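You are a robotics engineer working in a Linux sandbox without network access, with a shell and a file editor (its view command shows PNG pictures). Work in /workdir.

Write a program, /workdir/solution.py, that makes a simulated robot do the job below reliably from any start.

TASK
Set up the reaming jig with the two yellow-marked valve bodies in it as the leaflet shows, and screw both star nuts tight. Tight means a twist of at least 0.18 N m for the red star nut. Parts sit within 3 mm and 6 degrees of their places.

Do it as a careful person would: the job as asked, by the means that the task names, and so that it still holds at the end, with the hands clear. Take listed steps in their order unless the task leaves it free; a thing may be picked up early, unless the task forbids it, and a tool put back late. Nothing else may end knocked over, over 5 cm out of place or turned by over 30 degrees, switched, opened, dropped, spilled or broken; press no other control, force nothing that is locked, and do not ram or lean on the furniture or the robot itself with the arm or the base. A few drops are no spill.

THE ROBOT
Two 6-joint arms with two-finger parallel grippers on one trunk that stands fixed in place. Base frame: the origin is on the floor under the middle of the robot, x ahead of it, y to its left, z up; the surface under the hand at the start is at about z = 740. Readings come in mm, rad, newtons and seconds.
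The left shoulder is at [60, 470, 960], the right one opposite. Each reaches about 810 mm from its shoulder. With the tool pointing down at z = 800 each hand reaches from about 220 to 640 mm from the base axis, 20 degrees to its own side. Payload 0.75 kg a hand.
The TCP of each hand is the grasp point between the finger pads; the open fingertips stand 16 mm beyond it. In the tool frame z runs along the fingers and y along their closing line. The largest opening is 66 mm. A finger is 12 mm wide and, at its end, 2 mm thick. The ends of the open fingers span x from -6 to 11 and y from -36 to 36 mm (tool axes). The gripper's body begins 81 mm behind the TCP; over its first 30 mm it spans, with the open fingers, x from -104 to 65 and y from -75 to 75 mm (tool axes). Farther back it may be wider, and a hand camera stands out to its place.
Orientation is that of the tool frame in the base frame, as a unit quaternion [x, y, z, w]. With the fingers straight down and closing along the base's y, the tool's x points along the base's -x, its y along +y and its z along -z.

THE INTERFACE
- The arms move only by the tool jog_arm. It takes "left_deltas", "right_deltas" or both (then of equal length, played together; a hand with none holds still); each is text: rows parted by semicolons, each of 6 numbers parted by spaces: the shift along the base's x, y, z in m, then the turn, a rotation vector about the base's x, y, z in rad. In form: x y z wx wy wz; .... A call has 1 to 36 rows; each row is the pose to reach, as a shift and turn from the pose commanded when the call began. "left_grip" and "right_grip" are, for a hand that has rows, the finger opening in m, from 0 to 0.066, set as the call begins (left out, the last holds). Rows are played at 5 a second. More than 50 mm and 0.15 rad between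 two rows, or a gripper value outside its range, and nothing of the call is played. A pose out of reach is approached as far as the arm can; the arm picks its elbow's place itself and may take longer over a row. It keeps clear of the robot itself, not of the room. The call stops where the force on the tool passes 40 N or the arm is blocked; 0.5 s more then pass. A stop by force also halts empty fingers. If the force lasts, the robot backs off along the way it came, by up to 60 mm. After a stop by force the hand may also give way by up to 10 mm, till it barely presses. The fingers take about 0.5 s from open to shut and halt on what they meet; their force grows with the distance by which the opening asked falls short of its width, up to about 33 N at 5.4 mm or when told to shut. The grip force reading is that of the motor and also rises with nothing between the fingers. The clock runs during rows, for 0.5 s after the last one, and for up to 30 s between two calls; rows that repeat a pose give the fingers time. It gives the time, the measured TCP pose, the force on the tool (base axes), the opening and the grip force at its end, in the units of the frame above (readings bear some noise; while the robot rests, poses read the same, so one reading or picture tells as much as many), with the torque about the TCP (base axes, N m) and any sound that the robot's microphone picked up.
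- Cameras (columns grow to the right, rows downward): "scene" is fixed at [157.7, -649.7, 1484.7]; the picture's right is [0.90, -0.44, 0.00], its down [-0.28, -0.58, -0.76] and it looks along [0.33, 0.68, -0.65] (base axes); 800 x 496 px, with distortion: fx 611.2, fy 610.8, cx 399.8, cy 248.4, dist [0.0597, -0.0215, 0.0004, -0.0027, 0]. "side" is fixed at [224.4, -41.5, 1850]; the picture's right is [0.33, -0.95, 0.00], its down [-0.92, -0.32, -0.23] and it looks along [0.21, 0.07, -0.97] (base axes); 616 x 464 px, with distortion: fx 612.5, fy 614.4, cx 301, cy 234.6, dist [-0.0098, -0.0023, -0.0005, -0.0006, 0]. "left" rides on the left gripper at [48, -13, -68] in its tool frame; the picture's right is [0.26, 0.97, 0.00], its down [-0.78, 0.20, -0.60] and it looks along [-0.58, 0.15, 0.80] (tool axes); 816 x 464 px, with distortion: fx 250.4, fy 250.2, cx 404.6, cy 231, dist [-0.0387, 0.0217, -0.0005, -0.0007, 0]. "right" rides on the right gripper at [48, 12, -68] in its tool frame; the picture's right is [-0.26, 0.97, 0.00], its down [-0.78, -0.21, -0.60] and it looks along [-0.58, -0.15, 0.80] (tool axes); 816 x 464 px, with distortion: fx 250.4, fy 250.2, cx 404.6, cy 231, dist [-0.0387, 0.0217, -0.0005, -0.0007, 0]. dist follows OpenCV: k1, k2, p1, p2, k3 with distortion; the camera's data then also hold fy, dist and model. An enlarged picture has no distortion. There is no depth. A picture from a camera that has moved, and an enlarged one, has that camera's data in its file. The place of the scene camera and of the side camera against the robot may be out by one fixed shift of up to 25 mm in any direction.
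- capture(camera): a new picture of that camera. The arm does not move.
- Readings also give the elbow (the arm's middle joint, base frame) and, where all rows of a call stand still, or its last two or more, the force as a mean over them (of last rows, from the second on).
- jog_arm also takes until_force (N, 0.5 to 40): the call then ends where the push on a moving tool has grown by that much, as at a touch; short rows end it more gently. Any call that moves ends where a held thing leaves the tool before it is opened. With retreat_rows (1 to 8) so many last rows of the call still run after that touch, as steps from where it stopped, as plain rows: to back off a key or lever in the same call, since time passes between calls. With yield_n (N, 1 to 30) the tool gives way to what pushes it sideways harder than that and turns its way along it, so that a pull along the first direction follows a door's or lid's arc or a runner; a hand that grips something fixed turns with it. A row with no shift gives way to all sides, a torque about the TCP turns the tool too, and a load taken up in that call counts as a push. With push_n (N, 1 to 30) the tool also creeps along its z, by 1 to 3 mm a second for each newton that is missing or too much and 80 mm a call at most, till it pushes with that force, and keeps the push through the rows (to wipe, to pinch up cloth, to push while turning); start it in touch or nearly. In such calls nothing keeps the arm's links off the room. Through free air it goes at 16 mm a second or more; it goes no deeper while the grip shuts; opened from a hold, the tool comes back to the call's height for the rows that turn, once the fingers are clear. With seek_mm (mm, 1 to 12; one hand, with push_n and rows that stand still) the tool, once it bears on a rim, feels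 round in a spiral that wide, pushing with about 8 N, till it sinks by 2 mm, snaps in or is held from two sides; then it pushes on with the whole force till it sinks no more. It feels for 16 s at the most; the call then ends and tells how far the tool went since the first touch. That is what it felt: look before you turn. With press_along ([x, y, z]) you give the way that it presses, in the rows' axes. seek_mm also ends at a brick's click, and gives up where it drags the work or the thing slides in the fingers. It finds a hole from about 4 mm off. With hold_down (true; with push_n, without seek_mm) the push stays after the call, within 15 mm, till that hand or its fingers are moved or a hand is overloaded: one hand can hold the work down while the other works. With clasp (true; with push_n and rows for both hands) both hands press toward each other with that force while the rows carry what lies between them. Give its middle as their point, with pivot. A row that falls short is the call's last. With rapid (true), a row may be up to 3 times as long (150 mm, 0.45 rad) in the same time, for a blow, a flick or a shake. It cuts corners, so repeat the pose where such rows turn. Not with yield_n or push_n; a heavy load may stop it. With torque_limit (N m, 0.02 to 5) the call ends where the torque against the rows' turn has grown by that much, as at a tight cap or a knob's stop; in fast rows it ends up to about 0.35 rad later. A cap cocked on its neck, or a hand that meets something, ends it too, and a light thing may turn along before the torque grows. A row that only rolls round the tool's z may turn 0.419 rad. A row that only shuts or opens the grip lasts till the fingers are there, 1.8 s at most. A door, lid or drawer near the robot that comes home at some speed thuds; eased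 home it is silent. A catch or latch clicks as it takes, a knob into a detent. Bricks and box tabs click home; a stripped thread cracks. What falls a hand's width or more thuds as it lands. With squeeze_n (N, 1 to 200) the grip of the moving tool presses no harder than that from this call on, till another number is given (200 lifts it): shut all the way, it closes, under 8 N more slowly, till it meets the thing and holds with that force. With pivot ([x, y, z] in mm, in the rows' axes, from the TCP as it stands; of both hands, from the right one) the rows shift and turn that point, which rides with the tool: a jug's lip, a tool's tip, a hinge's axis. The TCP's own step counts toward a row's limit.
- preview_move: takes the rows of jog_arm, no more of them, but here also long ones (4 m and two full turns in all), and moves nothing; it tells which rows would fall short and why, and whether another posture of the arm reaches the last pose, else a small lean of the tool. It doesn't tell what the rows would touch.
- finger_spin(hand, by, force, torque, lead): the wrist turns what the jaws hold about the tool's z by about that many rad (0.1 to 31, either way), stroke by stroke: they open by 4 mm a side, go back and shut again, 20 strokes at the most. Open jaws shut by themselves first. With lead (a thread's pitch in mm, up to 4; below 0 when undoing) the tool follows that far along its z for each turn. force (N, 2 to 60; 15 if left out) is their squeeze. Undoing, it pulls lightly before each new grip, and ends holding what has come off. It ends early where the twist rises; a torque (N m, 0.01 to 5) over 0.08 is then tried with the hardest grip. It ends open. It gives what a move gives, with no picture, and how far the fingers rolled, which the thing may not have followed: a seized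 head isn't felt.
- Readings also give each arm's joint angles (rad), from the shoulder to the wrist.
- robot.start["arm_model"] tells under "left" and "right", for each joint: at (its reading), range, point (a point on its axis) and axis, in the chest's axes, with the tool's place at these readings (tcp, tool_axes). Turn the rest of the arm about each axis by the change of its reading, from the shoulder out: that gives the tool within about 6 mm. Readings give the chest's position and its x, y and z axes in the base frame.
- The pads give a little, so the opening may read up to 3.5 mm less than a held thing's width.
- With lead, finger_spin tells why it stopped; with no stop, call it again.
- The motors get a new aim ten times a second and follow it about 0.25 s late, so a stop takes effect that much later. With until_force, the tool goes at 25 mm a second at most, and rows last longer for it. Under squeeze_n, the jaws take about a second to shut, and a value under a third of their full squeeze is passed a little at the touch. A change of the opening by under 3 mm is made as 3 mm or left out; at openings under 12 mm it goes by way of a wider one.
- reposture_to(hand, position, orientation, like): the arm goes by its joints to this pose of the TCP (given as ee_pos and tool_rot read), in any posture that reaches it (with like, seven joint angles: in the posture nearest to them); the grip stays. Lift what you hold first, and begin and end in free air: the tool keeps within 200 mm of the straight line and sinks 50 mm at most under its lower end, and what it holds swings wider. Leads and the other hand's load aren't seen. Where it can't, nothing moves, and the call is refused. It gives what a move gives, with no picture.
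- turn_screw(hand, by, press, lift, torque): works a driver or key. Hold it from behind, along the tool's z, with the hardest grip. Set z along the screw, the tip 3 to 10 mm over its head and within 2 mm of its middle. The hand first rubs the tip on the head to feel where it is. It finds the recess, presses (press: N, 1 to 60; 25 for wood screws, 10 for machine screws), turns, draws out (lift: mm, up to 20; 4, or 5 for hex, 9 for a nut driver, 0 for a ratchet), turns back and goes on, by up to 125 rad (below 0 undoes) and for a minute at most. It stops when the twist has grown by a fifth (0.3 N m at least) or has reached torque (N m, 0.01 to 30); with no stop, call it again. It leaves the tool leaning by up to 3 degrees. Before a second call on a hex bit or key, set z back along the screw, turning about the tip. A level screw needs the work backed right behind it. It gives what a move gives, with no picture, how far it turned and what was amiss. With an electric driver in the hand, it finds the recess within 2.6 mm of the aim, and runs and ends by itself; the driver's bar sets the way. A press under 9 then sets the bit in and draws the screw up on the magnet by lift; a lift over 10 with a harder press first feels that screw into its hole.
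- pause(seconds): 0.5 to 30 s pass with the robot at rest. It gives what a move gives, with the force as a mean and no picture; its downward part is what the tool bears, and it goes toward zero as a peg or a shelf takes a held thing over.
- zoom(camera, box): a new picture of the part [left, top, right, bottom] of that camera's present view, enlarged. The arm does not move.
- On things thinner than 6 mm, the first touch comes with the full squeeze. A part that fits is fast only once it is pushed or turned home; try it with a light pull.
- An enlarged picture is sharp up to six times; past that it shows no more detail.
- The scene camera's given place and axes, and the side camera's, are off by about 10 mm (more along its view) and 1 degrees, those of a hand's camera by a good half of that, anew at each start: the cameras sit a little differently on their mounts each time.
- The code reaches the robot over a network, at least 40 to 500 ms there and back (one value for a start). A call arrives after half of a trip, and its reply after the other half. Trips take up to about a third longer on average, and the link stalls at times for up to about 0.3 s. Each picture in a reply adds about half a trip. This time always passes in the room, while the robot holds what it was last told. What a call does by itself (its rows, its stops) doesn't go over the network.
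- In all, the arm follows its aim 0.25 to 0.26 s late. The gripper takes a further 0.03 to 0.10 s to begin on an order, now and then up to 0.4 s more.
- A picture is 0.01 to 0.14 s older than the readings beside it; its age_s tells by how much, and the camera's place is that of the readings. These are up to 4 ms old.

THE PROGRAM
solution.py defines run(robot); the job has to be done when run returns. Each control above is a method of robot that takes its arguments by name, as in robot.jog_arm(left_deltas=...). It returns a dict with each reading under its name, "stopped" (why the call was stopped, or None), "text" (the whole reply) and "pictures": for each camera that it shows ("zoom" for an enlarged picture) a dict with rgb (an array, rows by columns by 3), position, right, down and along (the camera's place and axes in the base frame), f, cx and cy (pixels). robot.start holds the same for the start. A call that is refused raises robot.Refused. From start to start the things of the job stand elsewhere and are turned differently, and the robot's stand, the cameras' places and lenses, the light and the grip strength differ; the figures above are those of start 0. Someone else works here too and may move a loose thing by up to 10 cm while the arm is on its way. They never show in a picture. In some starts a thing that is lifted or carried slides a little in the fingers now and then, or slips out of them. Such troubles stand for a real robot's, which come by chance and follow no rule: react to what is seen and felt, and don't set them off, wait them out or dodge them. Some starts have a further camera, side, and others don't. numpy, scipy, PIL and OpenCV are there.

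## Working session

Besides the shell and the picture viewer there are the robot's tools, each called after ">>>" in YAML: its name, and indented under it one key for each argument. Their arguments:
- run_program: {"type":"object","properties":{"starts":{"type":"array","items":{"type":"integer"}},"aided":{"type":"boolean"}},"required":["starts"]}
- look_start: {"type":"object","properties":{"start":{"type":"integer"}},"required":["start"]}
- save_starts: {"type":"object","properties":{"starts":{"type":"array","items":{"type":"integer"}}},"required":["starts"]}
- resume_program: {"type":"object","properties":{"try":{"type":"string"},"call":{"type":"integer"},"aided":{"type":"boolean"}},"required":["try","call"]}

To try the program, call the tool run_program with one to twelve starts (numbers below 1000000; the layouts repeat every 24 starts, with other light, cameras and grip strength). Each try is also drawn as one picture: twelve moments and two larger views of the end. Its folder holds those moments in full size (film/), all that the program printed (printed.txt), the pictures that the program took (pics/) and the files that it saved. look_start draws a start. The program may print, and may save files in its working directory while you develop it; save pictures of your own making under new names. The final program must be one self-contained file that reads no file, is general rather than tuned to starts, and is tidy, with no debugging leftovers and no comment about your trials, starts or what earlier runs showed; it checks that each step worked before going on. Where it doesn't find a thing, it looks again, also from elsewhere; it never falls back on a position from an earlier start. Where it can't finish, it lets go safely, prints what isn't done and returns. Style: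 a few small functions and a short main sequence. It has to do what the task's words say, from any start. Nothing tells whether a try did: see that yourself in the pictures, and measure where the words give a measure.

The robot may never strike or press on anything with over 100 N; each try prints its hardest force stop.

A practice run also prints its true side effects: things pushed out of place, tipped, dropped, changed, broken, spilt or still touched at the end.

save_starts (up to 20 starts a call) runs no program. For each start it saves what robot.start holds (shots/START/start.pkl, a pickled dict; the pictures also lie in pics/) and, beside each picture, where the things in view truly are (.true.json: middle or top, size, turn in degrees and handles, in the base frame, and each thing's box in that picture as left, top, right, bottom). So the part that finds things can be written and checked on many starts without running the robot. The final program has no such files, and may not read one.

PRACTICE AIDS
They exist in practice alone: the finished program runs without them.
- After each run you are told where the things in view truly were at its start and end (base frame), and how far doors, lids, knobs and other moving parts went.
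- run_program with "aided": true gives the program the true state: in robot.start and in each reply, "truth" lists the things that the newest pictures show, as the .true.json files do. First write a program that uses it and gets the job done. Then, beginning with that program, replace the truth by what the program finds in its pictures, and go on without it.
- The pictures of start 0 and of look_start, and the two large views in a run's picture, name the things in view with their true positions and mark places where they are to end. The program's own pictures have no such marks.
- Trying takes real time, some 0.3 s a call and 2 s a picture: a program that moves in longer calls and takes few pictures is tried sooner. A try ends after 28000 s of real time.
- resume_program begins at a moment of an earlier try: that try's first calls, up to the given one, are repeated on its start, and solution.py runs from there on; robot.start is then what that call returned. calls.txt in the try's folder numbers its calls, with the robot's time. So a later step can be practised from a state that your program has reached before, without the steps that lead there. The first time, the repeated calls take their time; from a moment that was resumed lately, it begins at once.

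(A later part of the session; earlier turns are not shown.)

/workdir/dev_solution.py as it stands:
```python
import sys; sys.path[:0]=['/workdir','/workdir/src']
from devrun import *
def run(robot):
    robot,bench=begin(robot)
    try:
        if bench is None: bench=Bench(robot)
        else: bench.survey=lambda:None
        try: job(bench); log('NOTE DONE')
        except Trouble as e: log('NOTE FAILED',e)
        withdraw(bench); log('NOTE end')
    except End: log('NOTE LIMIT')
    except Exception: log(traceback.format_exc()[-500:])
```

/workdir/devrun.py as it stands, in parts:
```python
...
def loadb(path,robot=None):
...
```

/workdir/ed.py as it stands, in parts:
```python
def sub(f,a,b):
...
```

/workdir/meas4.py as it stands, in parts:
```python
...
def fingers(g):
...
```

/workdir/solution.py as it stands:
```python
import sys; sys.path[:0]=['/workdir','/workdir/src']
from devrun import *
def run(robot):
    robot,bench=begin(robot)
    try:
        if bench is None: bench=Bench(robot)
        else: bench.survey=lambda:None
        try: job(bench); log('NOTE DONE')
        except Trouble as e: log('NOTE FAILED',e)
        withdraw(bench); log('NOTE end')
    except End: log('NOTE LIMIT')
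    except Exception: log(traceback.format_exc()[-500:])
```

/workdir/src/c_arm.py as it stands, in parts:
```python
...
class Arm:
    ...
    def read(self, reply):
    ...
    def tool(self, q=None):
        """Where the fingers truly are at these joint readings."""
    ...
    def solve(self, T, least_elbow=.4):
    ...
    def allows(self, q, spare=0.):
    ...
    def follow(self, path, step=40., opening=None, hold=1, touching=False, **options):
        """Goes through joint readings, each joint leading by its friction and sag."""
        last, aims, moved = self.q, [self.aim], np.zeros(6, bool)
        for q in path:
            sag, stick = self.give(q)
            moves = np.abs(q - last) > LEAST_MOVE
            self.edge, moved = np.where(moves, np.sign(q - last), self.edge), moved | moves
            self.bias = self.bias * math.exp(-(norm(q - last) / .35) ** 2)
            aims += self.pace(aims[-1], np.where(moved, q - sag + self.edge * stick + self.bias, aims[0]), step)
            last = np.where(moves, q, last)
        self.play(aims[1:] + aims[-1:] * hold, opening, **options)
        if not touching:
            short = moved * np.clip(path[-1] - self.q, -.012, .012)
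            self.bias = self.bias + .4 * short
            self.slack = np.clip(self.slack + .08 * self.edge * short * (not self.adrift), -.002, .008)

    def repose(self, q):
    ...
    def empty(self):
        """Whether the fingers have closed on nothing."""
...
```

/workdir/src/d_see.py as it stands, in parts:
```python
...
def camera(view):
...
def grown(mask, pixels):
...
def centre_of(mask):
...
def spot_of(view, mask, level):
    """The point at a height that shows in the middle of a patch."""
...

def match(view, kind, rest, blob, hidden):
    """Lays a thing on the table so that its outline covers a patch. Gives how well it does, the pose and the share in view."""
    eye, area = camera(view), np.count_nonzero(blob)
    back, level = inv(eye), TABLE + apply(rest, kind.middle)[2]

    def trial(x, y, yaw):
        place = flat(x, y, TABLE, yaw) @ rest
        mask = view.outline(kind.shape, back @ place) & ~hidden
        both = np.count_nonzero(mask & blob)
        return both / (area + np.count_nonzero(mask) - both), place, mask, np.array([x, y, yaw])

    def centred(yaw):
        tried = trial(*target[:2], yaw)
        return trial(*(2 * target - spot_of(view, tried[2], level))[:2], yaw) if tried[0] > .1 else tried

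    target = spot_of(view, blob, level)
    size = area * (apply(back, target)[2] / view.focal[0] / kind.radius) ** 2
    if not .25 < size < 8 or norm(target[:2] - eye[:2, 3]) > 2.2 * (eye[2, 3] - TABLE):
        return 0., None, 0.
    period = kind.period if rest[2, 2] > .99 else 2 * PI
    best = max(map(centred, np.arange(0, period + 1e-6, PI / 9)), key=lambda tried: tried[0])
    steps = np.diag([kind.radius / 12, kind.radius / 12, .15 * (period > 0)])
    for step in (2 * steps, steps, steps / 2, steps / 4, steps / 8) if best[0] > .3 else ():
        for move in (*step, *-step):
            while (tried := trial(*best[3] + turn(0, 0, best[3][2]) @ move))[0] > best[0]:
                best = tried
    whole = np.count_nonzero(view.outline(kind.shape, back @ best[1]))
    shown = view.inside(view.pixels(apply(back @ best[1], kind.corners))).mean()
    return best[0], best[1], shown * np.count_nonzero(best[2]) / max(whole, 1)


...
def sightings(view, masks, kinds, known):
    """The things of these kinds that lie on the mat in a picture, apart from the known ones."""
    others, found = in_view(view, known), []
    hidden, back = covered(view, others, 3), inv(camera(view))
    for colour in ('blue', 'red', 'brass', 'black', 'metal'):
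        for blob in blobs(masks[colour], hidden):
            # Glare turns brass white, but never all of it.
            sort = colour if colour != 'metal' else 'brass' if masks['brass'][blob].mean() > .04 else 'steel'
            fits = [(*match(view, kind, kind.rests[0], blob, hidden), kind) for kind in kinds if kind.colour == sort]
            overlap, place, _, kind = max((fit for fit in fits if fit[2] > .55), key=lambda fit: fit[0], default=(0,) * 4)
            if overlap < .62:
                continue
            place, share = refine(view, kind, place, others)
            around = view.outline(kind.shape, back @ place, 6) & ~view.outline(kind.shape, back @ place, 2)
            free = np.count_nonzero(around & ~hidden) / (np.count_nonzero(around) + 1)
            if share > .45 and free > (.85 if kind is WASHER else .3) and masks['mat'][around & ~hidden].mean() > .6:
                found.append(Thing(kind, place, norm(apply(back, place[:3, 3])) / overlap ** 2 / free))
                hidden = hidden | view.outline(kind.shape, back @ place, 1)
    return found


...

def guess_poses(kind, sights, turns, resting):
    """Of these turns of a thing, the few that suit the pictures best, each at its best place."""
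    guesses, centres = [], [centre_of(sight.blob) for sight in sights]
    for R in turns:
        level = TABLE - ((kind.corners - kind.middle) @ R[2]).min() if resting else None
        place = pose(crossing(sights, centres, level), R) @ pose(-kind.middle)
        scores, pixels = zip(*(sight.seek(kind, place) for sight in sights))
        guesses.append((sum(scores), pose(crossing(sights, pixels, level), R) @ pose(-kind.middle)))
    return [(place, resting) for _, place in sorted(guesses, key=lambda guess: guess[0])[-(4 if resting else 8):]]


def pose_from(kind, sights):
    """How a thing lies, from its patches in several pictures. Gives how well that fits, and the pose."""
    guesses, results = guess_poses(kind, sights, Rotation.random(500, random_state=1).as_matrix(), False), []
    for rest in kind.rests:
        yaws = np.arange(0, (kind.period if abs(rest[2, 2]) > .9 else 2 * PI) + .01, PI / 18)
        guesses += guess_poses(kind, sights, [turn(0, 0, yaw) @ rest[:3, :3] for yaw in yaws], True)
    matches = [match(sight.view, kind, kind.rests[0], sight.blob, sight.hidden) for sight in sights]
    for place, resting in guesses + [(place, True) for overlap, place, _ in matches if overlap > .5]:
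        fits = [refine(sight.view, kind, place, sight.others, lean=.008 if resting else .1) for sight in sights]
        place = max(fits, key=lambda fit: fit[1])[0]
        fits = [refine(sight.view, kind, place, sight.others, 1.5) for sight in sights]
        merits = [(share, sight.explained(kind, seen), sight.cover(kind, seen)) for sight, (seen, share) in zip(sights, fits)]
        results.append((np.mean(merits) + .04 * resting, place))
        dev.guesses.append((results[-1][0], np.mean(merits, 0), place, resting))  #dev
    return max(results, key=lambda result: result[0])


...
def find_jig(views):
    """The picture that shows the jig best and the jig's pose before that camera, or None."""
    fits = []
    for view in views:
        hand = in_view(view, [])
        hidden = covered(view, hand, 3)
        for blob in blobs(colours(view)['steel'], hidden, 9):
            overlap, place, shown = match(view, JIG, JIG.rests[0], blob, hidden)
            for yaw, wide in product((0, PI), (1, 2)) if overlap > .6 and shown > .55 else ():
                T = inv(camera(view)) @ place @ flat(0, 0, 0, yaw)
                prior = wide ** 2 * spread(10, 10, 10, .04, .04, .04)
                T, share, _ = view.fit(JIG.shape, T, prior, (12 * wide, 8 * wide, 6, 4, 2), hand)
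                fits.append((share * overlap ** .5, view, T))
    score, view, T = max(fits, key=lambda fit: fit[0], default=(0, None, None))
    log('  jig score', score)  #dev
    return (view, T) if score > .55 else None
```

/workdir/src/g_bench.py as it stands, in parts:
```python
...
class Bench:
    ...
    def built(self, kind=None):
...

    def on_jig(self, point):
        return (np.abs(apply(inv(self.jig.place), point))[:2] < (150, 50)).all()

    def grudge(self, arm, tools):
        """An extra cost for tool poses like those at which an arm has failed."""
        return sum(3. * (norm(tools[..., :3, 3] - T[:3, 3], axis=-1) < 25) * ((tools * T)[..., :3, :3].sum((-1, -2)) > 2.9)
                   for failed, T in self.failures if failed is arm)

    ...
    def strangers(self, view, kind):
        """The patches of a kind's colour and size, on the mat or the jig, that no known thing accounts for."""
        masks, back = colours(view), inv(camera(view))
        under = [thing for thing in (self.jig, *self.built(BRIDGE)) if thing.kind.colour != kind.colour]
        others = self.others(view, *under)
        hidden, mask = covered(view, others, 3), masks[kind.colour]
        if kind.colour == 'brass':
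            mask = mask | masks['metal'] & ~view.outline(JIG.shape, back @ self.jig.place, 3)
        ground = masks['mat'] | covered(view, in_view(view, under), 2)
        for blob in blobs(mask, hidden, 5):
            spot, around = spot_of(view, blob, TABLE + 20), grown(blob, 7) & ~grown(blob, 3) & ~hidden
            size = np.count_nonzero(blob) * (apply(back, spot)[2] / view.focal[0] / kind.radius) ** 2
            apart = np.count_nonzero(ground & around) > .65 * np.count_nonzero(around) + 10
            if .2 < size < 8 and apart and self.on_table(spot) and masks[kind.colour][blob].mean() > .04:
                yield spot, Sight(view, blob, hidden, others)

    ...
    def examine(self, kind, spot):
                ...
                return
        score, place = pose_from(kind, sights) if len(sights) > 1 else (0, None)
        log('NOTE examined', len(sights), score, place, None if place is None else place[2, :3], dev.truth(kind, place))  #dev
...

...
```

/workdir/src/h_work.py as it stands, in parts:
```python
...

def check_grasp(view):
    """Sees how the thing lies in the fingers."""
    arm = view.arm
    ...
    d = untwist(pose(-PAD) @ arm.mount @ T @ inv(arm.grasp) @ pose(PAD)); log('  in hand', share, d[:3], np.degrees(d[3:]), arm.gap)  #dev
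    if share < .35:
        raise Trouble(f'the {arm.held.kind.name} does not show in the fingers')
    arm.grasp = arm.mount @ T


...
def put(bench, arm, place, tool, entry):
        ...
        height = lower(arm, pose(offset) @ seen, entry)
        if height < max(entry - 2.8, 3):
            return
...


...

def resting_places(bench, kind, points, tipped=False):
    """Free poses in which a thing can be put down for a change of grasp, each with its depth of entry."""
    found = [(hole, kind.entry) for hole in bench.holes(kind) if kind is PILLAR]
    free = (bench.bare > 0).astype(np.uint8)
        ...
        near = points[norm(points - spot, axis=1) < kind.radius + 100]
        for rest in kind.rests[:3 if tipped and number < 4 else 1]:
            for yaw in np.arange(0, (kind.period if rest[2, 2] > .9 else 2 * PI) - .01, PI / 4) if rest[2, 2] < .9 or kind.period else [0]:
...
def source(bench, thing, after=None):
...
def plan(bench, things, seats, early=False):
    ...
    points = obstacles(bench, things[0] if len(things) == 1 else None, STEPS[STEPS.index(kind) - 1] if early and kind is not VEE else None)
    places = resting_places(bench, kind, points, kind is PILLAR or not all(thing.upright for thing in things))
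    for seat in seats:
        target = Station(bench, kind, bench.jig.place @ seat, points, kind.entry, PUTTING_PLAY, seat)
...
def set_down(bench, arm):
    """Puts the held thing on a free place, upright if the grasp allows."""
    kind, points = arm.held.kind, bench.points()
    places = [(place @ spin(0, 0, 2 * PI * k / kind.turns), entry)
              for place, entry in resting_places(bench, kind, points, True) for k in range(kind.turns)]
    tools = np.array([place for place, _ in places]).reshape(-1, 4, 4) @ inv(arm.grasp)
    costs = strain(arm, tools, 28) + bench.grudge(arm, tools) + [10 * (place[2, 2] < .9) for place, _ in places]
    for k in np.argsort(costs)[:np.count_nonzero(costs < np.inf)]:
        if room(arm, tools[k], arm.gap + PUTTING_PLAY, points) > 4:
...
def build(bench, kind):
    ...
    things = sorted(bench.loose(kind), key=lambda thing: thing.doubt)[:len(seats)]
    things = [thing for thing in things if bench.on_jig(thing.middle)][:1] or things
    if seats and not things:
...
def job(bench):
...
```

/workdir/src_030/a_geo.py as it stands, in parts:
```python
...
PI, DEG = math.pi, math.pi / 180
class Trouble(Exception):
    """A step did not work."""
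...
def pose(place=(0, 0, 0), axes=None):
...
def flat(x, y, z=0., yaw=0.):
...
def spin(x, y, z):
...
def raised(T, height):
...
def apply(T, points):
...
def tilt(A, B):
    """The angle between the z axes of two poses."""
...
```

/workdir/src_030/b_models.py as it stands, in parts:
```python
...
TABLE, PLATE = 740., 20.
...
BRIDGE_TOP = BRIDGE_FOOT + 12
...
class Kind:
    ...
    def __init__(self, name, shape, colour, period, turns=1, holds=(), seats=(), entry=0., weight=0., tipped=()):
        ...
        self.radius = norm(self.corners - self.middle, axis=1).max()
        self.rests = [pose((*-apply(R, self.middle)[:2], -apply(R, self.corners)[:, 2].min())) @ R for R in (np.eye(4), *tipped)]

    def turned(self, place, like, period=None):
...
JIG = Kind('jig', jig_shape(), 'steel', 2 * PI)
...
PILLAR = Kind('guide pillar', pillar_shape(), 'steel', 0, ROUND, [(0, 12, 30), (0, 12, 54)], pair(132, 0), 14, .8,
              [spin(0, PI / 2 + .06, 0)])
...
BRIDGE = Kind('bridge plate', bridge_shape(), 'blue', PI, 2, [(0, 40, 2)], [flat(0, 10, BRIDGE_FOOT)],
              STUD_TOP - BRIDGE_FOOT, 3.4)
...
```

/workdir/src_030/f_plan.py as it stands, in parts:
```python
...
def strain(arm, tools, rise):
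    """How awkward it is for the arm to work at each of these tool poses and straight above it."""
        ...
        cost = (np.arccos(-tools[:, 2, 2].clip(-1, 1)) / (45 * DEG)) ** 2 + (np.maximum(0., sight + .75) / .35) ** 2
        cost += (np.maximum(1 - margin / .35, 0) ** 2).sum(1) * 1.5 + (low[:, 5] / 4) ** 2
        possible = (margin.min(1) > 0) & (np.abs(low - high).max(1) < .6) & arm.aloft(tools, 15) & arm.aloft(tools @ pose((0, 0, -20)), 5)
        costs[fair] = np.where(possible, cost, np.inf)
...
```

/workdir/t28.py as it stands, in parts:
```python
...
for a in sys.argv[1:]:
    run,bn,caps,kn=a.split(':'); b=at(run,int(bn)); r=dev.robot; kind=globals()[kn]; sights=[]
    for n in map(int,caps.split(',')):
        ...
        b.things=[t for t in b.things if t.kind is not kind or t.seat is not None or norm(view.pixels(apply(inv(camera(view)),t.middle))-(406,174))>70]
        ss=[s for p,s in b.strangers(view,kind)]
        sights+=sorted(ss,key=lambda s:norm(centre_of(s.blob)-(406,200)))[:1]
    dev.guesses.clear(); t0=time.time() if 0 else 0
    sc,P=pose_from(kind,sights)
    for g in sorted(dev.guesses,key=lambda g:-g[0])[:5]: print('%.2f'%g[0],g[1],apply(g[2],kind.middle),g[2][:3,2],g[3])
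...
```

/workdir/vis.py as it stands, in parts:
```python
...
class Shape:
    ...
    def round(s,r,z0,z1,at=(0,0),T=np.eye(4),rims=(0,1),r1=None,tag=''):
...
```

```bash
cd /workdir; cat > t35.py <<'E'
import glob,re,sys,collections,numpy as np
D=collections.defaultdict(list)
for f in sorted(sum((glob.glob('runs/%s*/log.txt'%p) for p in sys.argv[1:]),[])):
    kind=None; L=open(f).read().split('\n')
    for i,l in enumerate(L):
        w=l.split()
        if len(w)>3 and w[2]=='MOVE': kind=w[3]+w[4][:3]; relay='relay' in l
        if len(w)>3 and w[2]=='lower' and not relay:
            v=np.array(re.findall(r'\[(.*?)\]',l)[-1].split(),float)
            nxt=[x for x in L[i+1:i+8] if ' seat ' in x or 'in hand' in x or 'TROUBLE' in x or 'MOVE' in x]
            res='again' if nxt and 'in hand' in nxt[0] else 'bad' if any('not in its seat' in x for x in nxt[:3]) else 'ok'
            D[kind[:4] if kind[0]!='g' else kind].append((res,-v[2],np.hypot(*v[:2])))
for k,v in D.items():
    print(k,len(v))
    ok=np.array([x[1:] for x in v if x[0]=='ok']); print('  ok h',np.percentile(ok[:,0],[0,50,90,100]).round(1),'lat',np.percentile(ok[:,1],[50,90,100]).round(1), np.sort(ok[:,0])[-5:])
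    for r in('again','bad'): print('  ',r,[(round(x[1],1).item(),round(x[2],1).item()) for x in v if x[0]==r])
E
python t35.py 029 030 031 032 033
```

```text
veeb 113
  ok h [-2.  -0.8 -0.1  4.2] lat [0.9 1.9 3.2] [1.8 2.8 3.9 4.1 4.2]
   again [(6.5, 1.5), (5.1, 3.7), (6.2, 1.3), (4.9, 2.1), (4.2, 0.6), (4.7, 1.4), (4.5, 1.8), (4.7, 1.4), (5.7, 1.6), (5.1, 1.7)]
   bad []
guidepil 34
  ok h [-1.7 -0.3  0.7  0.9] lat [1.  3.8 4.5] [0.6 0.7 0.8 0.9 0.9]
   again []
   bad []
valv 34
  ok h [-0.6  0.4  1.7  3.9] lat [1.6 5.1 7.2] [1.4 1.8 2.  2.2 3.9]
   again []
   bad []
brid 17
  ok h [-1.1 -0.4  0.3  1.3] lat [0.7 1.1 1.3] [-0.1 -0.   0.2  0.4  1.3]
   again []
   bad []
guidebus 38
  ok h [-1.5 -0.2  0.7 19.6] lat [1.4 2.2 2.7] [ 0.6  0.7 19.2 19.3 19.6]
   again [(19.2, 3.1), (19.0, 2.1), (21.2, 2.5)]
   bad [(-3.0, 0.9)]
wash 29
  ok h [-2.7 -0.6 -0.1  0.5] lat [0.9 1.4 2.1] [-0.1 -0.1 -0.1 -0.   0.5]
   again [(20.6, 1.7), (20.9, 2.9)]
   bad [(18.7, 5.4)]
star 29
  ok h [-2.3 -0.9 -0.2  0. ] lat [0.9 1.5 1.6] [-0.7 -0.2 -0.2 -0.  -0. ]
   again []
   bad [(-2.3, 0.6), (-0.3, 0.5), (-0.2, 1.8), (-3.0, 0.6), (-2.5, 1.0), (-4.0, 0.5)]
```

```bash
cd /workdir; cat t8.py; cat ed.py
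```

```text
# offline planning of whole job: t8.py layouts...
from devrun import *
import time,h_work
def plan(i):
    b=loadb('sv/%d.pkl'%i); out=[]; t0=time.time(); dev.quiet=True; n=[0]
    b.failures=[]; b.fallen=None; b.swings=[0]
    def do(bench,m):
        thing=m.source.thing; n[0]+=1
        tl=lambda T:int(np.degrees(tilt(T,DOWN))+.5)
        c=m.source.least.min()
        ask=norm(inv(thing.place)@m.take-m.grasp)>.01
        if m.cost>8.5 or ask or m.target.place[2,2]<.9 or (thing.kind is PILLAR and m.cost>2) or thing.place[2,2]<.9 or (m.target.seat is None and m.target.place[0,3]>430 and thing.kind is not PILLAR): out.append('%s(%d,%d)%s%s c%.1f t%d/%d%s'%(thing.kind.name.split()[-1][:4],*thing.place[:2,3],'>(%d,%d)'%tuple(m.target.place[:2,3]) if m.target.seat is None else '',m.arm.name[0],m.cost,tl(m.take),tl(m.put),'*'*int(ask)))
        thing.place=m.target.place; thing.seat=m.target.seat
    h_work.carry=do; b.survey=lambda:None; b.search=lambda *a:None; dev.save=lambda b:None
    def screw(b,nut,tight):
        if tight:
            arm,g,lo,hi=plan_strokes(b,nut)
            if hi-lo<100*DEG: out.append('%s%d/%d'%(arm.name[0],np.degrees(tilt(g,DOWN)),np.degrees(hi-lo)))
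    h_work.screw=screw; h_work.insist=lambda n,f,*a:f(*a)
    try: job(b)
    except Trouble as e: out.append('FAIL %s'%e)
    print(i,'%.0fs'%(time.time()-t0),'n%d'%n[0],'; '.join(out),flush=True)
if __name__=='__main__':
    from multiprocessing import Pool
    with Pool(2,maxtasksperchild=1) as p: p.map(plan,[int(a) for a in sys.argv[1:]] or range(24),1)
def sub(f,a,b):
    f='/workdir/src/'+f; s=open(f).read(); assert s.count(a)==1,(f,a,s.count(a)); open(f,'w').write(s.replace(a,b))
```

```bash
cd /workdir; cp -r src src_034; cat > t36.py <<'E'
# elbow statistics of planned moves
from devrun import *
import time,h_work,collections
def plan(i):
    b=loadb('sv/%d.pkl'%i); out=[]; dev.quiet=True
    b.failures=[]; b.fallen=None; b.swings=[0]
    def do(bench,m):
        thing=m.source.thing
        for w,T,rise in(('t',m.take,m.source.rise),('p',m.put,m.target.rise)):
            out.append((thing.kind.name.split()[-1][:4],w,min(m.arm.solve(T)[2],m.arm.solve(raised(T,rise))[2]),np.degrees(tilt(T,DOWN)),i))
        thing.place=m.target.place; thing.seat=m.target.seat
    h_work.carry=do; b.survey=lambda:None; b.search=lambda *a:None; dev.save=lambda b:None
    h_work.screw=lambda *a:None; h_work.insist=lambda n,f,*a:f(*a)
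    try: job(b)
    except Trouble as e: print(i,'FAIL %s'%e)
    return out
if __name__=='__main__':
    from multiprocessing import Pool
    with Pool(2,maxtasksperchild=1) as p: R=sum(p.map(plan,range(24),1),[])
    print('moves',len(R)/2)
    for k in sorted({r[:2] for r in R}):
        v=np.array([r[2:4] for r in R if r[:2]==k]); print(k,len(v),'elbow',np.percentile(v[:,0],[0,10,50]).round(2),'n<.7',(v[:,0]<.7).sum(),'tilt',np.percentile(v[:,1],[50,90,100]).round())
E
time OMP_NUM_THREADS=1 python t36.py
```

```text
moves 501.0
('bloc', 'p') 169 elbow [0.59 0.75 1.06] n<.7 8 tilt [16. 45. 45.]
('bloc', 't') 169 elbow [0.67 0.93 1.58] n<.7 3 tilt [16. 45. 45.]
('body', 'p') 66 elbow [0.62 0.79 1.01] n<.7 3 tilt [27. 41. 50.]
('body', 't') 66 elbow [0.71 0.84 1.1 ] n<.7 0 tilt [27. 41. 51.]
('bush', 'p') 58 elbow [0.69 0.82 0.93] n<.7 1 tilt [16. 30. 45.]
('bush', 't') 58 elbow [0.72 0.93 1.43] n<.7 0 tilt [16. 30. 45.]
('nut', 'p') 59 elbow [0.69 0.8  1.02] n<.7 1 tilt [16. 41. 41.]
('nut', 't') 59 elbow [0.85 1.05 1.55] n<.7 0 tilt [16. 41. 41.]
('pill', 'p') 64 elbow [0.8  0.87 1.25] n<.7 0 tilt [16. 40. 55.]
('pill', 't') 64 elbow [0.79 0.87 1.2 ] n<.7 0 tilt [15. 39. 55.]
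('plat', 'p') 24 elbow [0.56 0.78 0.87] n<.7 1 tilt [23. 30. 30.]
('plat', 't') 24 elbow [0.92 1.21 1.55] n<.7 0 tilt [23. 30. 30.]
('wash', 'p') 61 elbow [0.73 0.79 1.09] n<.7 0 tilt [16. 37. 41.]
('wash', 't') 61 elbow [0.69 0.94 1.49] n<.7 1 tilt [16. 37. 41.]
real	3m27.446s
user	6m16.632s
sys	0m2.829s
```

```bash
cd /workdir; python - <<'E'
from ed import sub
sub('f_plan.py',"""        cost += (np.maximum(1 - margin / .35, 0) ** 2).sum(1) * 1.5 + (low[:, 5] / 4) ** 2
""","""        cost += (np.maximum(1 - margin / .35, 0) ** 2).sum(1) * 1.5 + (np.maximum(1 - margin[:, 2] / .2, 0) * 2) ** 2 + (low[:, 5] / 4) ** 2
""")
sub('h_work.py',"if height < max(entry - 2.8, 3):","if height < max(.6 * entry, 3):")
sub('c_arm.py',"""            self.slack = np.clip(self.slack + .08 * self.edge * short * (not self.adrift), -.002, .008)
""","""            # Overshooting sets a joint hunting, so the lead shrinks more readily than it grows.
            lag = self.edge * short * (not self.adrift)
            self.slack = np.clip(self.slack + np.where(lag > 0, .07, .14) * lag, -.002, .008)
""")
# supports
sub('d_see.py','''def match(view, kind, rest, blob, hidden):
    """Lays a thing on the table so that its outline covers a patch. Gives how well it does, the pose and the share in view."""
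    eye, area = camera(view), np.count_nonzero(blob)
    back, level = inv(eye), TABLE + apply(rest, kind.middle)[2]

    def trial(x, y, yaw):
        place = flat(x, y, TABLE, yaw) @ rest
''','''def match(view, kind, blob, hidden, floor=TABLE):
    """Stands a thing on a floor so that its outline covers a patch. Gives how well it does, the pose and the share in view."""
    eye, area, rest = camera(view), np.count_nonzero(blob), kind.rests[0]
    back, level = inv(eye), floor + apply(rest, kind.middle)[2]

    def trial(x, y, yaw):
        place = flat(x, y, floor, yaw) @ rest
''')
sub('d_see.py','''    period = kind.period if rest[2, 2] > .99 else 2 * PI
    best = max(map(centred, np.arange(0, period + 1e-6, PI / 9)), key=lambda tried: tried[0])
    steps = np.diag([kind.radius / 12, kind.radius / 12, .15 * (period > 0)])
''','''    best = max(map(centred, np.arange(0, kind.period + 1e-6, PI / 9)), key=lambda tried: tried[0])
    steps = np.diag([kind.radius / 12, kind.radius / 12, .15 * (kind.period > 0)])
''')
sub('d_see.py',"match(view, kind, kind.rests[0], blob, hidden), kind)","match(view, kind, blob, hidden), kind)")
sub('d_see.py',"match(view, JIG, JIG.rests[0], blob, hidden)","match(view, JIG, blob, hidden)")
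sub('d_see.py',"""def guess_poses(kind, sights, turns, resting):
    \"\"\"Of these turns of a thing, the few that suit the pictures best, each at its best place.\"\"\"
    guesses, centres = [], [centre_of(sight.blob) for sight in sights]
    for R in turns:
        level = TABLE - ((kind.corners - kind.middle) @ R[2]).min() if resting else None
""","""def guess_poses(kind, sights, turns, floor=None):
    \"\"\"Of these turns of a thing, the few that suit the pictures best, each at its best place: on a floor or anywhere.\"\"\"
    guesses, centres, resting = [], [centre_of(sight.blob) for sight in sights], floor is not None
    for R in turns:
        level = floor - ((kind.corners - kind.middle) @ R[2]).min() if resting else None
""")
sub('d_see.py',"def pose_from(kind, sights):","def pose_from(kind, sights, floor):")
sub('d_see.py',"Rotation.random(500, random_state=1).as_matrix(), False), []","Rotation.random(500, random_state=1).as_matrix()), []")
sub('d_see.py',"for yaw in yaws], True)","for yaw in yaws], floor)")
sub('d_see.py',"match(sight.view, kind, kind.rests[0], sight.blob, sight.hidden)","match(sight.view, kind, sight.blob, sight.hidden, floor)")
sub('g_bench.py','''    def grudge(self''','''    def floor(self, point):
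        """The height of the bridge, the jig's plate or the table under a point."""
        for thing, size, top in [(bridge, (146, 20), 12) for bridge in self.built(BRIDGE)] + [(self.jig, (150, 50), 0)]:
            if (np.abs(apply(inv(thing.place), point))[:2] < size).all():
                return thing.place[2, 3] + top
        return TABLE

    def grudge(self''')
sub('g_bench.py','''    def on_jig(self, point):
        return (np.abs(apply(inv(self.jig.place), point))[:2] < (150, 50)).all()

''','')
sub('h_work.py',"if bench.on_jig(thing.middle)]","if bench.floor(thing.middle) > TABLE]")
sub('g_bench.py',"""            spot, around = spot_of(view, blob, TABLE + 20), grown(blob, 7) & ~grown(blob, 3) & ~hidden
""","""            spots = [spot_of(view, blob, TABLE + height + 10) for height in (PLATE + BRIDGE_TOP, PLATE, 0)]
            spot = next((spot for spot in spots if self.floor(spot) > spot[2] - 15), spots[-1])
            around = grown(blob, 7) & ~grown(blob, 3) & ~hidden
""")
sub('g_bench.py',"pose_from(kind, sights) if","pose_from(kind, sights, self.floor(spot)) if")
E
sed -i 's/sc,P=pose_from(kind,sights)/sc,P=pose_from(kind,sights,b.floor(spots[0]))/; s/sights=\[\]$/sights=[]; spots=[]/; s/ss=\[s for p,s in b.strangers(view,kind)\]/ss=list(b.strangers(view,kind)); print([(p.round(),np.count_nonzero(s.blob)) for p,s in ss]); spots+=[p for p,s in ss]; ss=[s for p,s in ss]/' t28.py; python t28.py 033_start109:553:560,564,568:WASHER
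```

```text
[(array([519.,  87., 846.]), np.int64(1412))]
[(array([514.,  81., 846.]), np.int64(773))]
[]
0.78 [0.79 0.67 0.77] [521.7   83.17 838.91] [0. 0. 1.] True
0.78 [0.79 0.67 0.77] [522.09  83.38 838.65] [0. 0. 1.] True
0.77 [0.85 0.68 0.77] [521.81  83.2  838.82] [-0.01  0.04  1.  ] False
0.76 [0.82 0.69 0.77] [522.15  83.44 838.57] [-0.    0.03  1.  ] False
0.75 [0.81 0.67 0.77] [521.73  83.15 838.86] [0.01 0.03 1.  ] False
```

View /workdir/view/a.png

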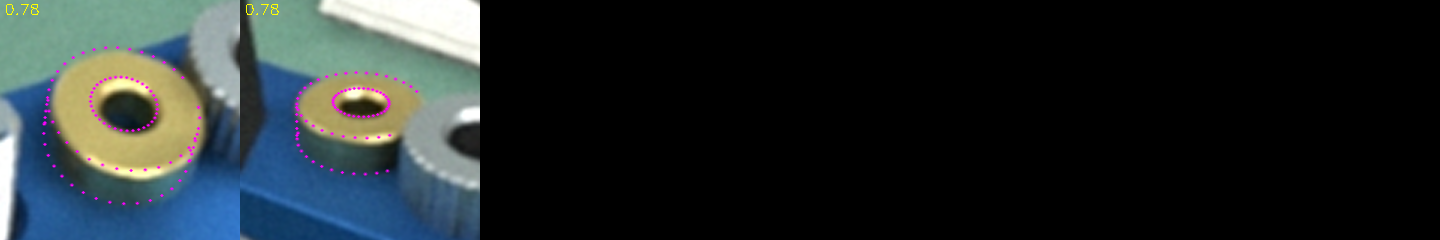

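```bash
cd /workdir; echo "033_start109 553" > resume.txt; cp dev_solution.py solution.py
```

```text
(no output)
```

>>> resume_program:
  try: "033_start109"
  call: 553

```text
start 109: the program ran to its end; ended at 2078 s after 466 calls; force stops 1, the hardest at 40 N; side effects: none; picture: runs/035_start109/film.png
truly, at the start (base frame, mm): black vee block middle [392.0, 370.0, 753.0], turned -5.0 degrees; black vee block middle [560.0, 236.0, 753.0], turned -100.0 degrees; black vee block middle [530.0, 466.0, 753.0], turned 92.0 degrees; black vee block middle [395.0, 235.0, 753.0], turned 46.0 degrees; black vee block middle [611.0, 107.0, 753.0], turned 173.0 degrees; black vee block middle [545.0, 348.0, 753.0], turned 102.0 degrees; blue bridge plate middle [376.0, 17.0, 746.0], turned -116.0 degrees; yellow-marked valve body middle [615.0, -10.0, 765.0], turned -141.0 degrees; guide pillar middle [647.0, 295.0, 789.0], turned -103.0 degrees; knurled guide bush middle [492.0, -240.0, 751.0], turned 73.0 degrees; thick brass washer middle [655.0, -344.0, 744.0], turned 129.0 degrees; yellow-marked valve body middle [476.0, -441.0, 765.0], turned 82.0 degrees; guide pillar middle [636.0, 246.0, 789.0], turned -103.0 degrees; knurled guide bush middle [447.0, -324.0, 751.0], turned 11.0 degrees; thick brass washer middle [433.0, -158.0, 744.0], turned -155.0 degrees; red star nut middle [401.0, -383.0, 750.0], turned -13.0 degrees
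truly, at the end (base frame, mm): black vee block middle [520.0, -77.0, 766.0], turned -180.0 degrees; black vee block middle [520.0, 23.0, 766.0], turned 0.0 degrees; black vee block middle [520.0, 77.0, 766.0], turned -180.0 degrees; black vee block middle [493.0, -49.0, 766.0], turned -90.0 degrees; black vee block middle [493.0, 50.0, 766.0], turned -90.0 degrees; black vee block middle [520.0, -23.0, 766.0], turned 0.0 degrees; blue bridge plate middle [520.0, -1.0, 829.0], turned -90.0 degrees; yellow-marked valve body middle [508.0, 50.0, 798.0], turned -90.0 degrees; guide pillar middle [520.0, -132.0, 791.0], turned -156.0 degrees; knurled guide bush middle [520.0, -51.0, 835.0], turned 53.0 degrees; thick brass washer middle [520.0, 102.0, 839.0], turned -155.0 degrees; yellow-marked valve body middle [509.0, -49.0, 798.0], turned -90.0 degrees; guide pillar middle [520.0, 132.0, 792.0], turned -141.0 degrees; knurled guide bush middle [521.0, 49.0, 836.0], turned -93.0 degrees; thick brass washer middle [521.0, -102.0, 839.0], turned 61.0 degrees; red star nut middle [520.0, -102.0, 853.0], turned 48.0 degrees
```

```bash
cd /workdir; python lg.py 035 0 | cut -c1-330
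```

```text
== 035_start109 10 moves
 !567 examined 2 0.86 <520.3 83.2 836.3 y0.0 t0.0> [0.0 -0.0 1.0]
567 wash relay l24 c4.1 t23: H.93(-0.7,0.8,p-0.5) L4[1.1 -0.4 1.6]
584 wash [102 10] r24 c0.2 t8: H.90(0.3,-1.7,p2.9) L9[-1.2 -1.2 0.7] S.93 [0.2 1.0 -0.7] 1.15
608 wash relay r24 c3.4 t16: H.88(-1.3,0.5,p-1.3) L6[-0.0 -1.4 -0.3]
626 wash [-102 10] l24 c0.3 t16: H.73(-1.4,1.4,p-1.9) L9[-1.1 0.5 0.3] S.92 [1.0 0.8 0.5] 3.35
651 nut relay r35 c2.8 t8: H.96(-0.5,0.2,p-0.3) L5[-1.4 -1.9 0.1]
671 nut [-102 10] l35 c0.3 t16: H.80(-0.7,0.6,p-1.9) L9[-1.7 0.5 1.2] S.82 [0.4 -0.9 -1.5] 0.75
696 nut [102 10] r35 c0.3 t8: H.98(-0.3,-0.2,p-0.2) L9[-1.0 -1.0 0.5] S.93 [-0.3 0.9 -1.6] 1.01
719 screw l t16 r140 sunk 6.70 0.08 0.08 0.05 S.86 [1.2 0.1 -0.8] 0.23
818 screw r t16 r160 sunk 8.49 0.28 0.33 0.36 S.90 [-1.3 -0.1 -2.3] 0.21
963 screw l t16 r140 sunk 7.92 0.18 0.33 0.34 S.81 [1.1 0.7 -0.7] 1.18 DONE end 2078s
```

```bash
cd /workdir; top -bn1 | head -12; ls -l --time-style=full-iso runs/035_start109 | awk '{print $7,$9}' | sort | sed -n '1,4p;$p'; ls -l --time-style=full-iso runs/033_start11[46]/{b0032.pkl,rec.pkl} | awk '{print $7,$9}'; df -h /workdir | tail -1
```

```text
top - 17:21:27 up 11:59,  0 users,  load average: 0.13, 0.06, 0.11
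Tasks: 80 total, 1 running, 79 sleep, 0 d-sleep, 0 stopped, 0 zombie
%Cpu(s):  0.0 us,  4.7 sy,  0.0 ni, 93.0 id,  0.0 wa,  0.0 hi,  0.0 si,  2.3 st 
MiB Mem :   3984.7 total,   3659.5 free,    342.2 used,    214.0 buff/cache     
MiB Swap:      0.0 total,      0.0 free,      0.0 used.   3642.5 avail Mem 

  PID USER      PR  NI    VIRT    RES    SHR S  %CPU  %MEM     TIME+ COMMAND
  441 root      20   0   26528  20992   5696 S   4.8   0.5   6:32.37 python3.13
 8627 agent     20   0    8484   5608   3352 R   4.8   0.1   0:00.01 top
    1 root      10 -10   66156  13764   9928 S   0.0   0.3   3:41.45 process_a+
    2 root      20   0       0      0      0 S   0.0   0.0   0:00.01 kthreadd
    3 root      20   0       0      0      0 S   0.0   0.0   0:00.00 pool_work+
 
00:00:00.000000000 calls.txt
00:00:00.000000000 film.png
16:52:49.574642349 solution.py
17:20:54.906086934 film
15:42:01.611341635 runs/033_start114/b0032.pkl
16:14:44.958265220 runs/033_start114/rec.pkl
15:41:49.566353933 runs/033_start116/b0032.pkl
16:16:00.914261809 runs/033_start116/rec.pkl
/dev/vda        252G  7.0G   75G   9% /
```

```bash
cd /workdir; for d in runs/031* runs/033*; do echo $d $(stat -c %y $d/b0032.pkl | cut -c12-19) $(stat -c %y $d/rec.pkl | cut -c12-19) $(wc -l < $d/calls.txt); done
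```

```text
runs/031_start2 14:50:30 86
runs/031_start3 14:48:41 15:18:10 740
runs/031_start5 14:48:36 15:12:16 606
runs/031_start6 14:48:13 15:23:31 857
runs/031_start7 14:48:31 15:23:19 843
runs/031_start8 14:48:41 15:21:20 862
runs/033_start109 15:41:53 16:22:52 1182
runs/033_start110 15:42:30 16:18:28 845
runs/033_start111 16:26:05 1024
runs/033_start114 15:42:01 16:14:44 831
runs/033_start116 15:41:49 16:16:00 858
runs/033_start117 15:42:42 16:17:14 836
runs/033_start119 15:42:38 16:20:16 850
runs/033_start98 16:16:33 849stat: cannot statx 'runs/031_start2/b0032.pkl': No such file or directory
stat: cannot statx 'runs/033_start111/b0032.pkl': No such file or directory
stat: cannot statx 'runs/033_start98/b0032.pkl': No such file or directory
```

```bash
cd /workdir; python - <<'E'
from ed import sub
sub('b_models.py',"""        self.rests = [pose((*-apply(R, self.middle)[:2], -apply(R, self.corners)[:, 2].min())) @ R for R in (np.eye(4), *tipped)]
""","""        self.rests = [self.rest(R) for R in (np.eye(4), *tipped)]

    def rest(self, R):
        \"\"\"The pose in which the thing, so turned, touches the ground above the origin.\"\"\"
        return pose((*-apply(R, self.middle)[:2], -apply(R, self.corners)[:, 2].min())) @ R
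""")
sub('h_work.py','''def resting_places(bench, kind, points, tipped=False):
    """Free poses in which a thing can be put down for a change of grasp, each with its depth of entry."""
''','''def resting_places(bench, kind, points, rests):
    """Free poses in which a thing can be put down for a change of grasp, each with its depth of entry."""
''')
sub('h_work.py',"for rest in kind.rests[:3 if tipped and number < 4 else 1]:","for rest in rests if number < 4 else rests[:1]:")
sub('h_work.py',"""    places = resting_places(bench, kind, points, kind is PILLAR or not all(thing.upright for thing in things))
""","""    tipped = kind is PILLAR or not all(thing.upright for thing in things)
    places = resting_places(bench, kind, points, kind.rests if tipped else kind.rests[:1])
""")
sub('h_work.py','''    """Puts the held thing on a free place, upright if the grasp allows."""
    kind, points = arm.held.kind, bench.points()
    places = [(place @ spin(0, 0, 2 * PI * k / kind.turns), entry)
              for place, entry in resting_places(bench, kind, points, True) for k in range(kind.turns)]
    tools = np.array([place for place, _ in places]).reshape(-1, 4, 4) @ inv(arm.grasp)
    costs = strain(arm, tools, 28) + bench.grudge(arm, tools) + [10 * (place[2, 2] < .9) for place, _ in places]
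''','''    """Puts the held thing on a free place: upright if the grasp allows, else on another face, else as it hangs."""
    kind, points = arm.held.kind, bench.points()
    rests = [*kind.rests, kind.rest(pose(axes=(arm.tool() @ arm.grasp)[:3, :3]))]
    places = [(place @ spin(0, 0, 2 * PI * k / kind.turns), entry) for place, entry in resting_places(bench, kind, points, rests)
              for k in range(kind.turns) if not entry or arm.held.doubt < np.inf]
    tools = np.array([place for place, _ in places]).reshape(-1, 4, 4) @ inv(arm.grasp)
    ranks = [np.isclose([rest[2, 2] for rest in rests], place[2, 2], atol=1e-4).argmax() for place, _ in places]
    costs = strain(arm, tools, 28) + bench.grudge(arm, tools) + 10 * np.array(ranks)
''')
sub('h_work.py','''    if share < .35:
        raise Trouble(f'the {arm.held.kind.name} does not show in the fingers')
    arm.grasp = arm.mount @ T
''','''    if share > .35:
        arm.grasp = arm.mount @ T
    else:
        arm.held.doubt = np.inf
    return share > .35
''')
sub('h_work.py','''    """Sees how the thing lies in the fingers."""''','''    """Sees how the thing lies in the fingers, if it shows there."""''')
sub('h_work.py','''        check_grasp(view)
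''','''        if not check_grasp(view) and (entry or arm.empty()):
            raise Trouble(f'the {kind.name} does not show in the fingers')
''')
E
awk '$1>=280 && $1<=470' runs/033_start111/log.txt | grep -v -E "settle|cal " | cut -c1-200
```

```text
 280   623   in hand 0.80 [-0.6 0.3 -0.5] [0.2 -0.3 -0.0] 10.90
 283   628   lower [-0.8 1.5 -15.3] [0.1 -0.9 -6.2] [1.4 -2.1 -1.3] [-0.6 -0.3 0.4]
 285   632 MOVE guide pillar <400.6 40.3 753.6 y89.8 t0.1> [132.0 10.0] <541.3 -159.7 760.0 y-83.7 t0.0> right 12 0.35 <400.4 39.9 825.3 y-120.2 t16.1> <541.2 -160.0 831.7 y-113.7 t16.0>
 292   654   fits 0.64 0.65
 292   654   locate <400.6 40.3 753.6 y89.8 t0.1> <400.3 39.8 753.9 y89.8 t0.2> 0.64
 296   662   gripped 10.90 12 [-0.5 -0.2 -0.4]
 297   665 TROUBLE stopped in row 7 (right hand): the held thing left the tool; the commanded pose is now the measured one
 297   665 NOTE lost <402.1 39.0 783.9 y89.9 t0.5>
 306   689 NOTE hole <512.4 102.7 760.0 y-83.7 t0.0> 0.31 273.42
 306   689 NOTE hole <454.2 263.7 758.8 y116.4 t1.8> 0.05 279.51
 318   714 NOTE hole <512.4 102.7 760.0 y-83.7 t0.0> 0.21 278.42
 322   721 NOTE hole <454.2 263.7 758.8 y116.4 t1.8> 0.10 324.55
 325   727 NOTE hole <512.4 102.7 760.0 y-83.7 t0.0> 0.16 265.11
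 343   767 NOTE hole <541.3 -159.7 760.0 y-83.7 t0.0> 0.13 277.88
 361   809 NOTE hole <512.4 102.7 760.0 y-83.7 t0.0> 0.28 272.96
 361   809 NOTE hole <454.2 263.7 758.8 y116.4 t1.8> 0.07 280.03
 373   835 NOTE hole <512.4 102.7 760.0 y-83.7 t0.0> 0.22 275.47
 377   841 NOTE hole <512.4 102.7 760.0 y-83.7 t0.0> 0.18 325.81
 389   877 NOTE hole <512.4 102.7 760.0 y-83.7 t0.0> 0.41 278.72
 397   894 NOTE hole <454.2 263.7 758.8 y116.4 t1.8> 0.08 300.49
 407   918 NOTE hole <541.3 -159.7 760.0 y-83.7 t0.0> 0.24 273.35
 415   935 MOVE guide pillar <433.7 308.8 758.2 y116.1 t1.2> relay <400.0 40.0 754.0 y0.0 t0.0> left 12 2.91 <436.0 308.9 805.2 y161.2 t7.3> <400.9 38.8 801.0 y127.5 t8.0>
 420   950   fits 0.88 0.88
 420   950   locate <433.7 308.8 758.2 y116.1 t1.2> <432.9 310.1 758.9 y116.1 t1.2> 0.88
 423   957   gripped 10.90 12 [0.1 -0.4 -0.8]
 427   965   in hand 0.85 [-0.7 -0.2 0.5] [-0.3 -1.0 0.0] 10.90
 432   973   lower [-0.4 0.9 -12.1] [-1.0 -0.6 -5.4] [-0.6 -0.0 -2.4] [-0.5 0.0 -0.6] [-0.6 0.1 -0.6] [-1.3 0.9 -0.7]
 434   977 MOVE guide pillar <401.2 39.2 754.7 y82.4 t0.3> [132.0 10.0] <541.3 -159.7 760.0 y-83.7 t0.0> right 12 0.35 <400.7 39.2 826.4 y-112.6 t15.9> <541.2 -160.0 831.7 y-113.7 t16.0>
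 441  1000   fits 0.69 0.70
 441  1000   locate <401.2 39.2 754.7 y82.4 t0.3> <401.4 38.7 753.6 y82.3 t0.5> 0.69
 444  1006   gripped 10.90 12 [-0.4 -0.3 -0.5]
 448  1016   in hand 0.76 [0.1 0.1 0.3] [-0.0 -0.3 0.0] 10.90
 455  1026   lower [-0.2 1.0 -26.3] [-0.6 -0.1 -19.3] [0.7 0.5 -15.8] [0.2 0.8 -12.4] [0.5 -0.5 -9.1] [0.8 -0.4 -7.1] [0.5 -0.4 -1.7] [0.5 -0.3 0.3]
 458  1031   seat 0.85 [-0.0 0.3 0.1] 0.21
 463  1049 NOTE hole <512.4 102.7 760.0 y-83.7 t0.0> 0.30 273.04
 463  1049 NOTE hole <454.2 263.7 758.8 y116.4 t1.8> 0.06 279.77
```

```bash
cd /workdir; ls runs/033_start111/s0[345]*.jpg | sed 's/.*\///' | tr '\n' ' '; grep -E "examined" runs/033_start111/log.txt | cut -c1-200; cat tl.py; ls runs/033_start111/b0*.pkl | sed 's/.*\///' | tr '\n' ' '
```

```text
s0306_search.jpg s0310_search.jpg s0314_examine.jpg s0318_search.jpg s0322_search.jpg s0325_search.jpg s0329_search.jpg s0333_search.jpg s0339_search.jpg s0343_search.jpg s0347_search.jpg s0351_search.jpg s0357_examine.jpg s0361_search.jpg s0365_search.jpg s0369_examine.jpg s0373_search.jpg s0377_search.jpg s0383_examine.jpg s0389_search.jpg s0393_search.jpg s0397_search.jpg s0403_search.jpg s0407_search.jpg s0411_search.jpg s0415_search.jpg s0420_locate.jpg s0427_above.jpg s0441_locate.jpg s0448_above.jpg s0458_seat.jpg s0463_search.jpg s0466_examine.jpg s0469_examine.jpg s0472_examine.jpg s0472_found.jpg s0475_locate.jpg s0481_search.jpg s0484_examine.jpg s0487_examine.jpg s0487_found.jpg s0490_locate.jpg s0498_above.jpg s0510_locate.jpg s0517_above.jpg s0530_seat.jpg s0535_locate.jpg s0545_above.jpg s0553_seat.jpg s0557_locate.jpg s0566_above.jpg s0578_seat.jpg s0582_locate.jpg s0590_above.jpg  247   540 NOTE examined 3 0.87 <624.0 -32.0 736.7 y77.8 t0.5> [0.0 -0.0 1.0] 
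 472  1066 NOTE examined 3 0.61 <375.9 -33.7 750.7 y-120.0 t86.5> [-1.0 0.0 -0.1] 
 487  1112 NOTE examined 2 0.72 <404.6 20.2 749.1 y60.0 t86.6> [-1.0 -0.0 -0.1] 
import sys,glob,cv2
from mm import tile
# tl.py run nc scale crop(0/1) ids...
run,nc,k,crop=sys.argv[1],int(sys.argv[2]),float(sys.argv[3]),int(sys.argv[4])
fs=[f for i in sys.argv[5:] for f in sorted(glob.glob('/workdir/runs/%s/s%04d_*.jpg'%(run,int(i))))]
ims=[cv2.imread(f) for f in fs]
if crop: ims=[i[150:464,200:620] for i in ims]
tile('/workdir/view/a.png',ims,nc,k,[f.split('/')[-1][1:-4] for f in fs])
b0048.pkl b0067.pkl b0092.pkl b0133.pkl b0178.pkl b0224.pkl b0234.pkl b0265.pkl b0297.pkl b0458.pkl b0475.pkl b0530.pkl b0553.pkl b0578.pkl b0606.pkl b0627.pkl b0647.pkl b0670.pkl b0693.pkl b0714.pkl b0737.pkl b0856.pkl b0974.pkl 
```

```bash
cd /workdir; python tl.py 033_start111 3 .62 0 306 310 314 463 466 469 472 475 487
```

```text
(no output)
```

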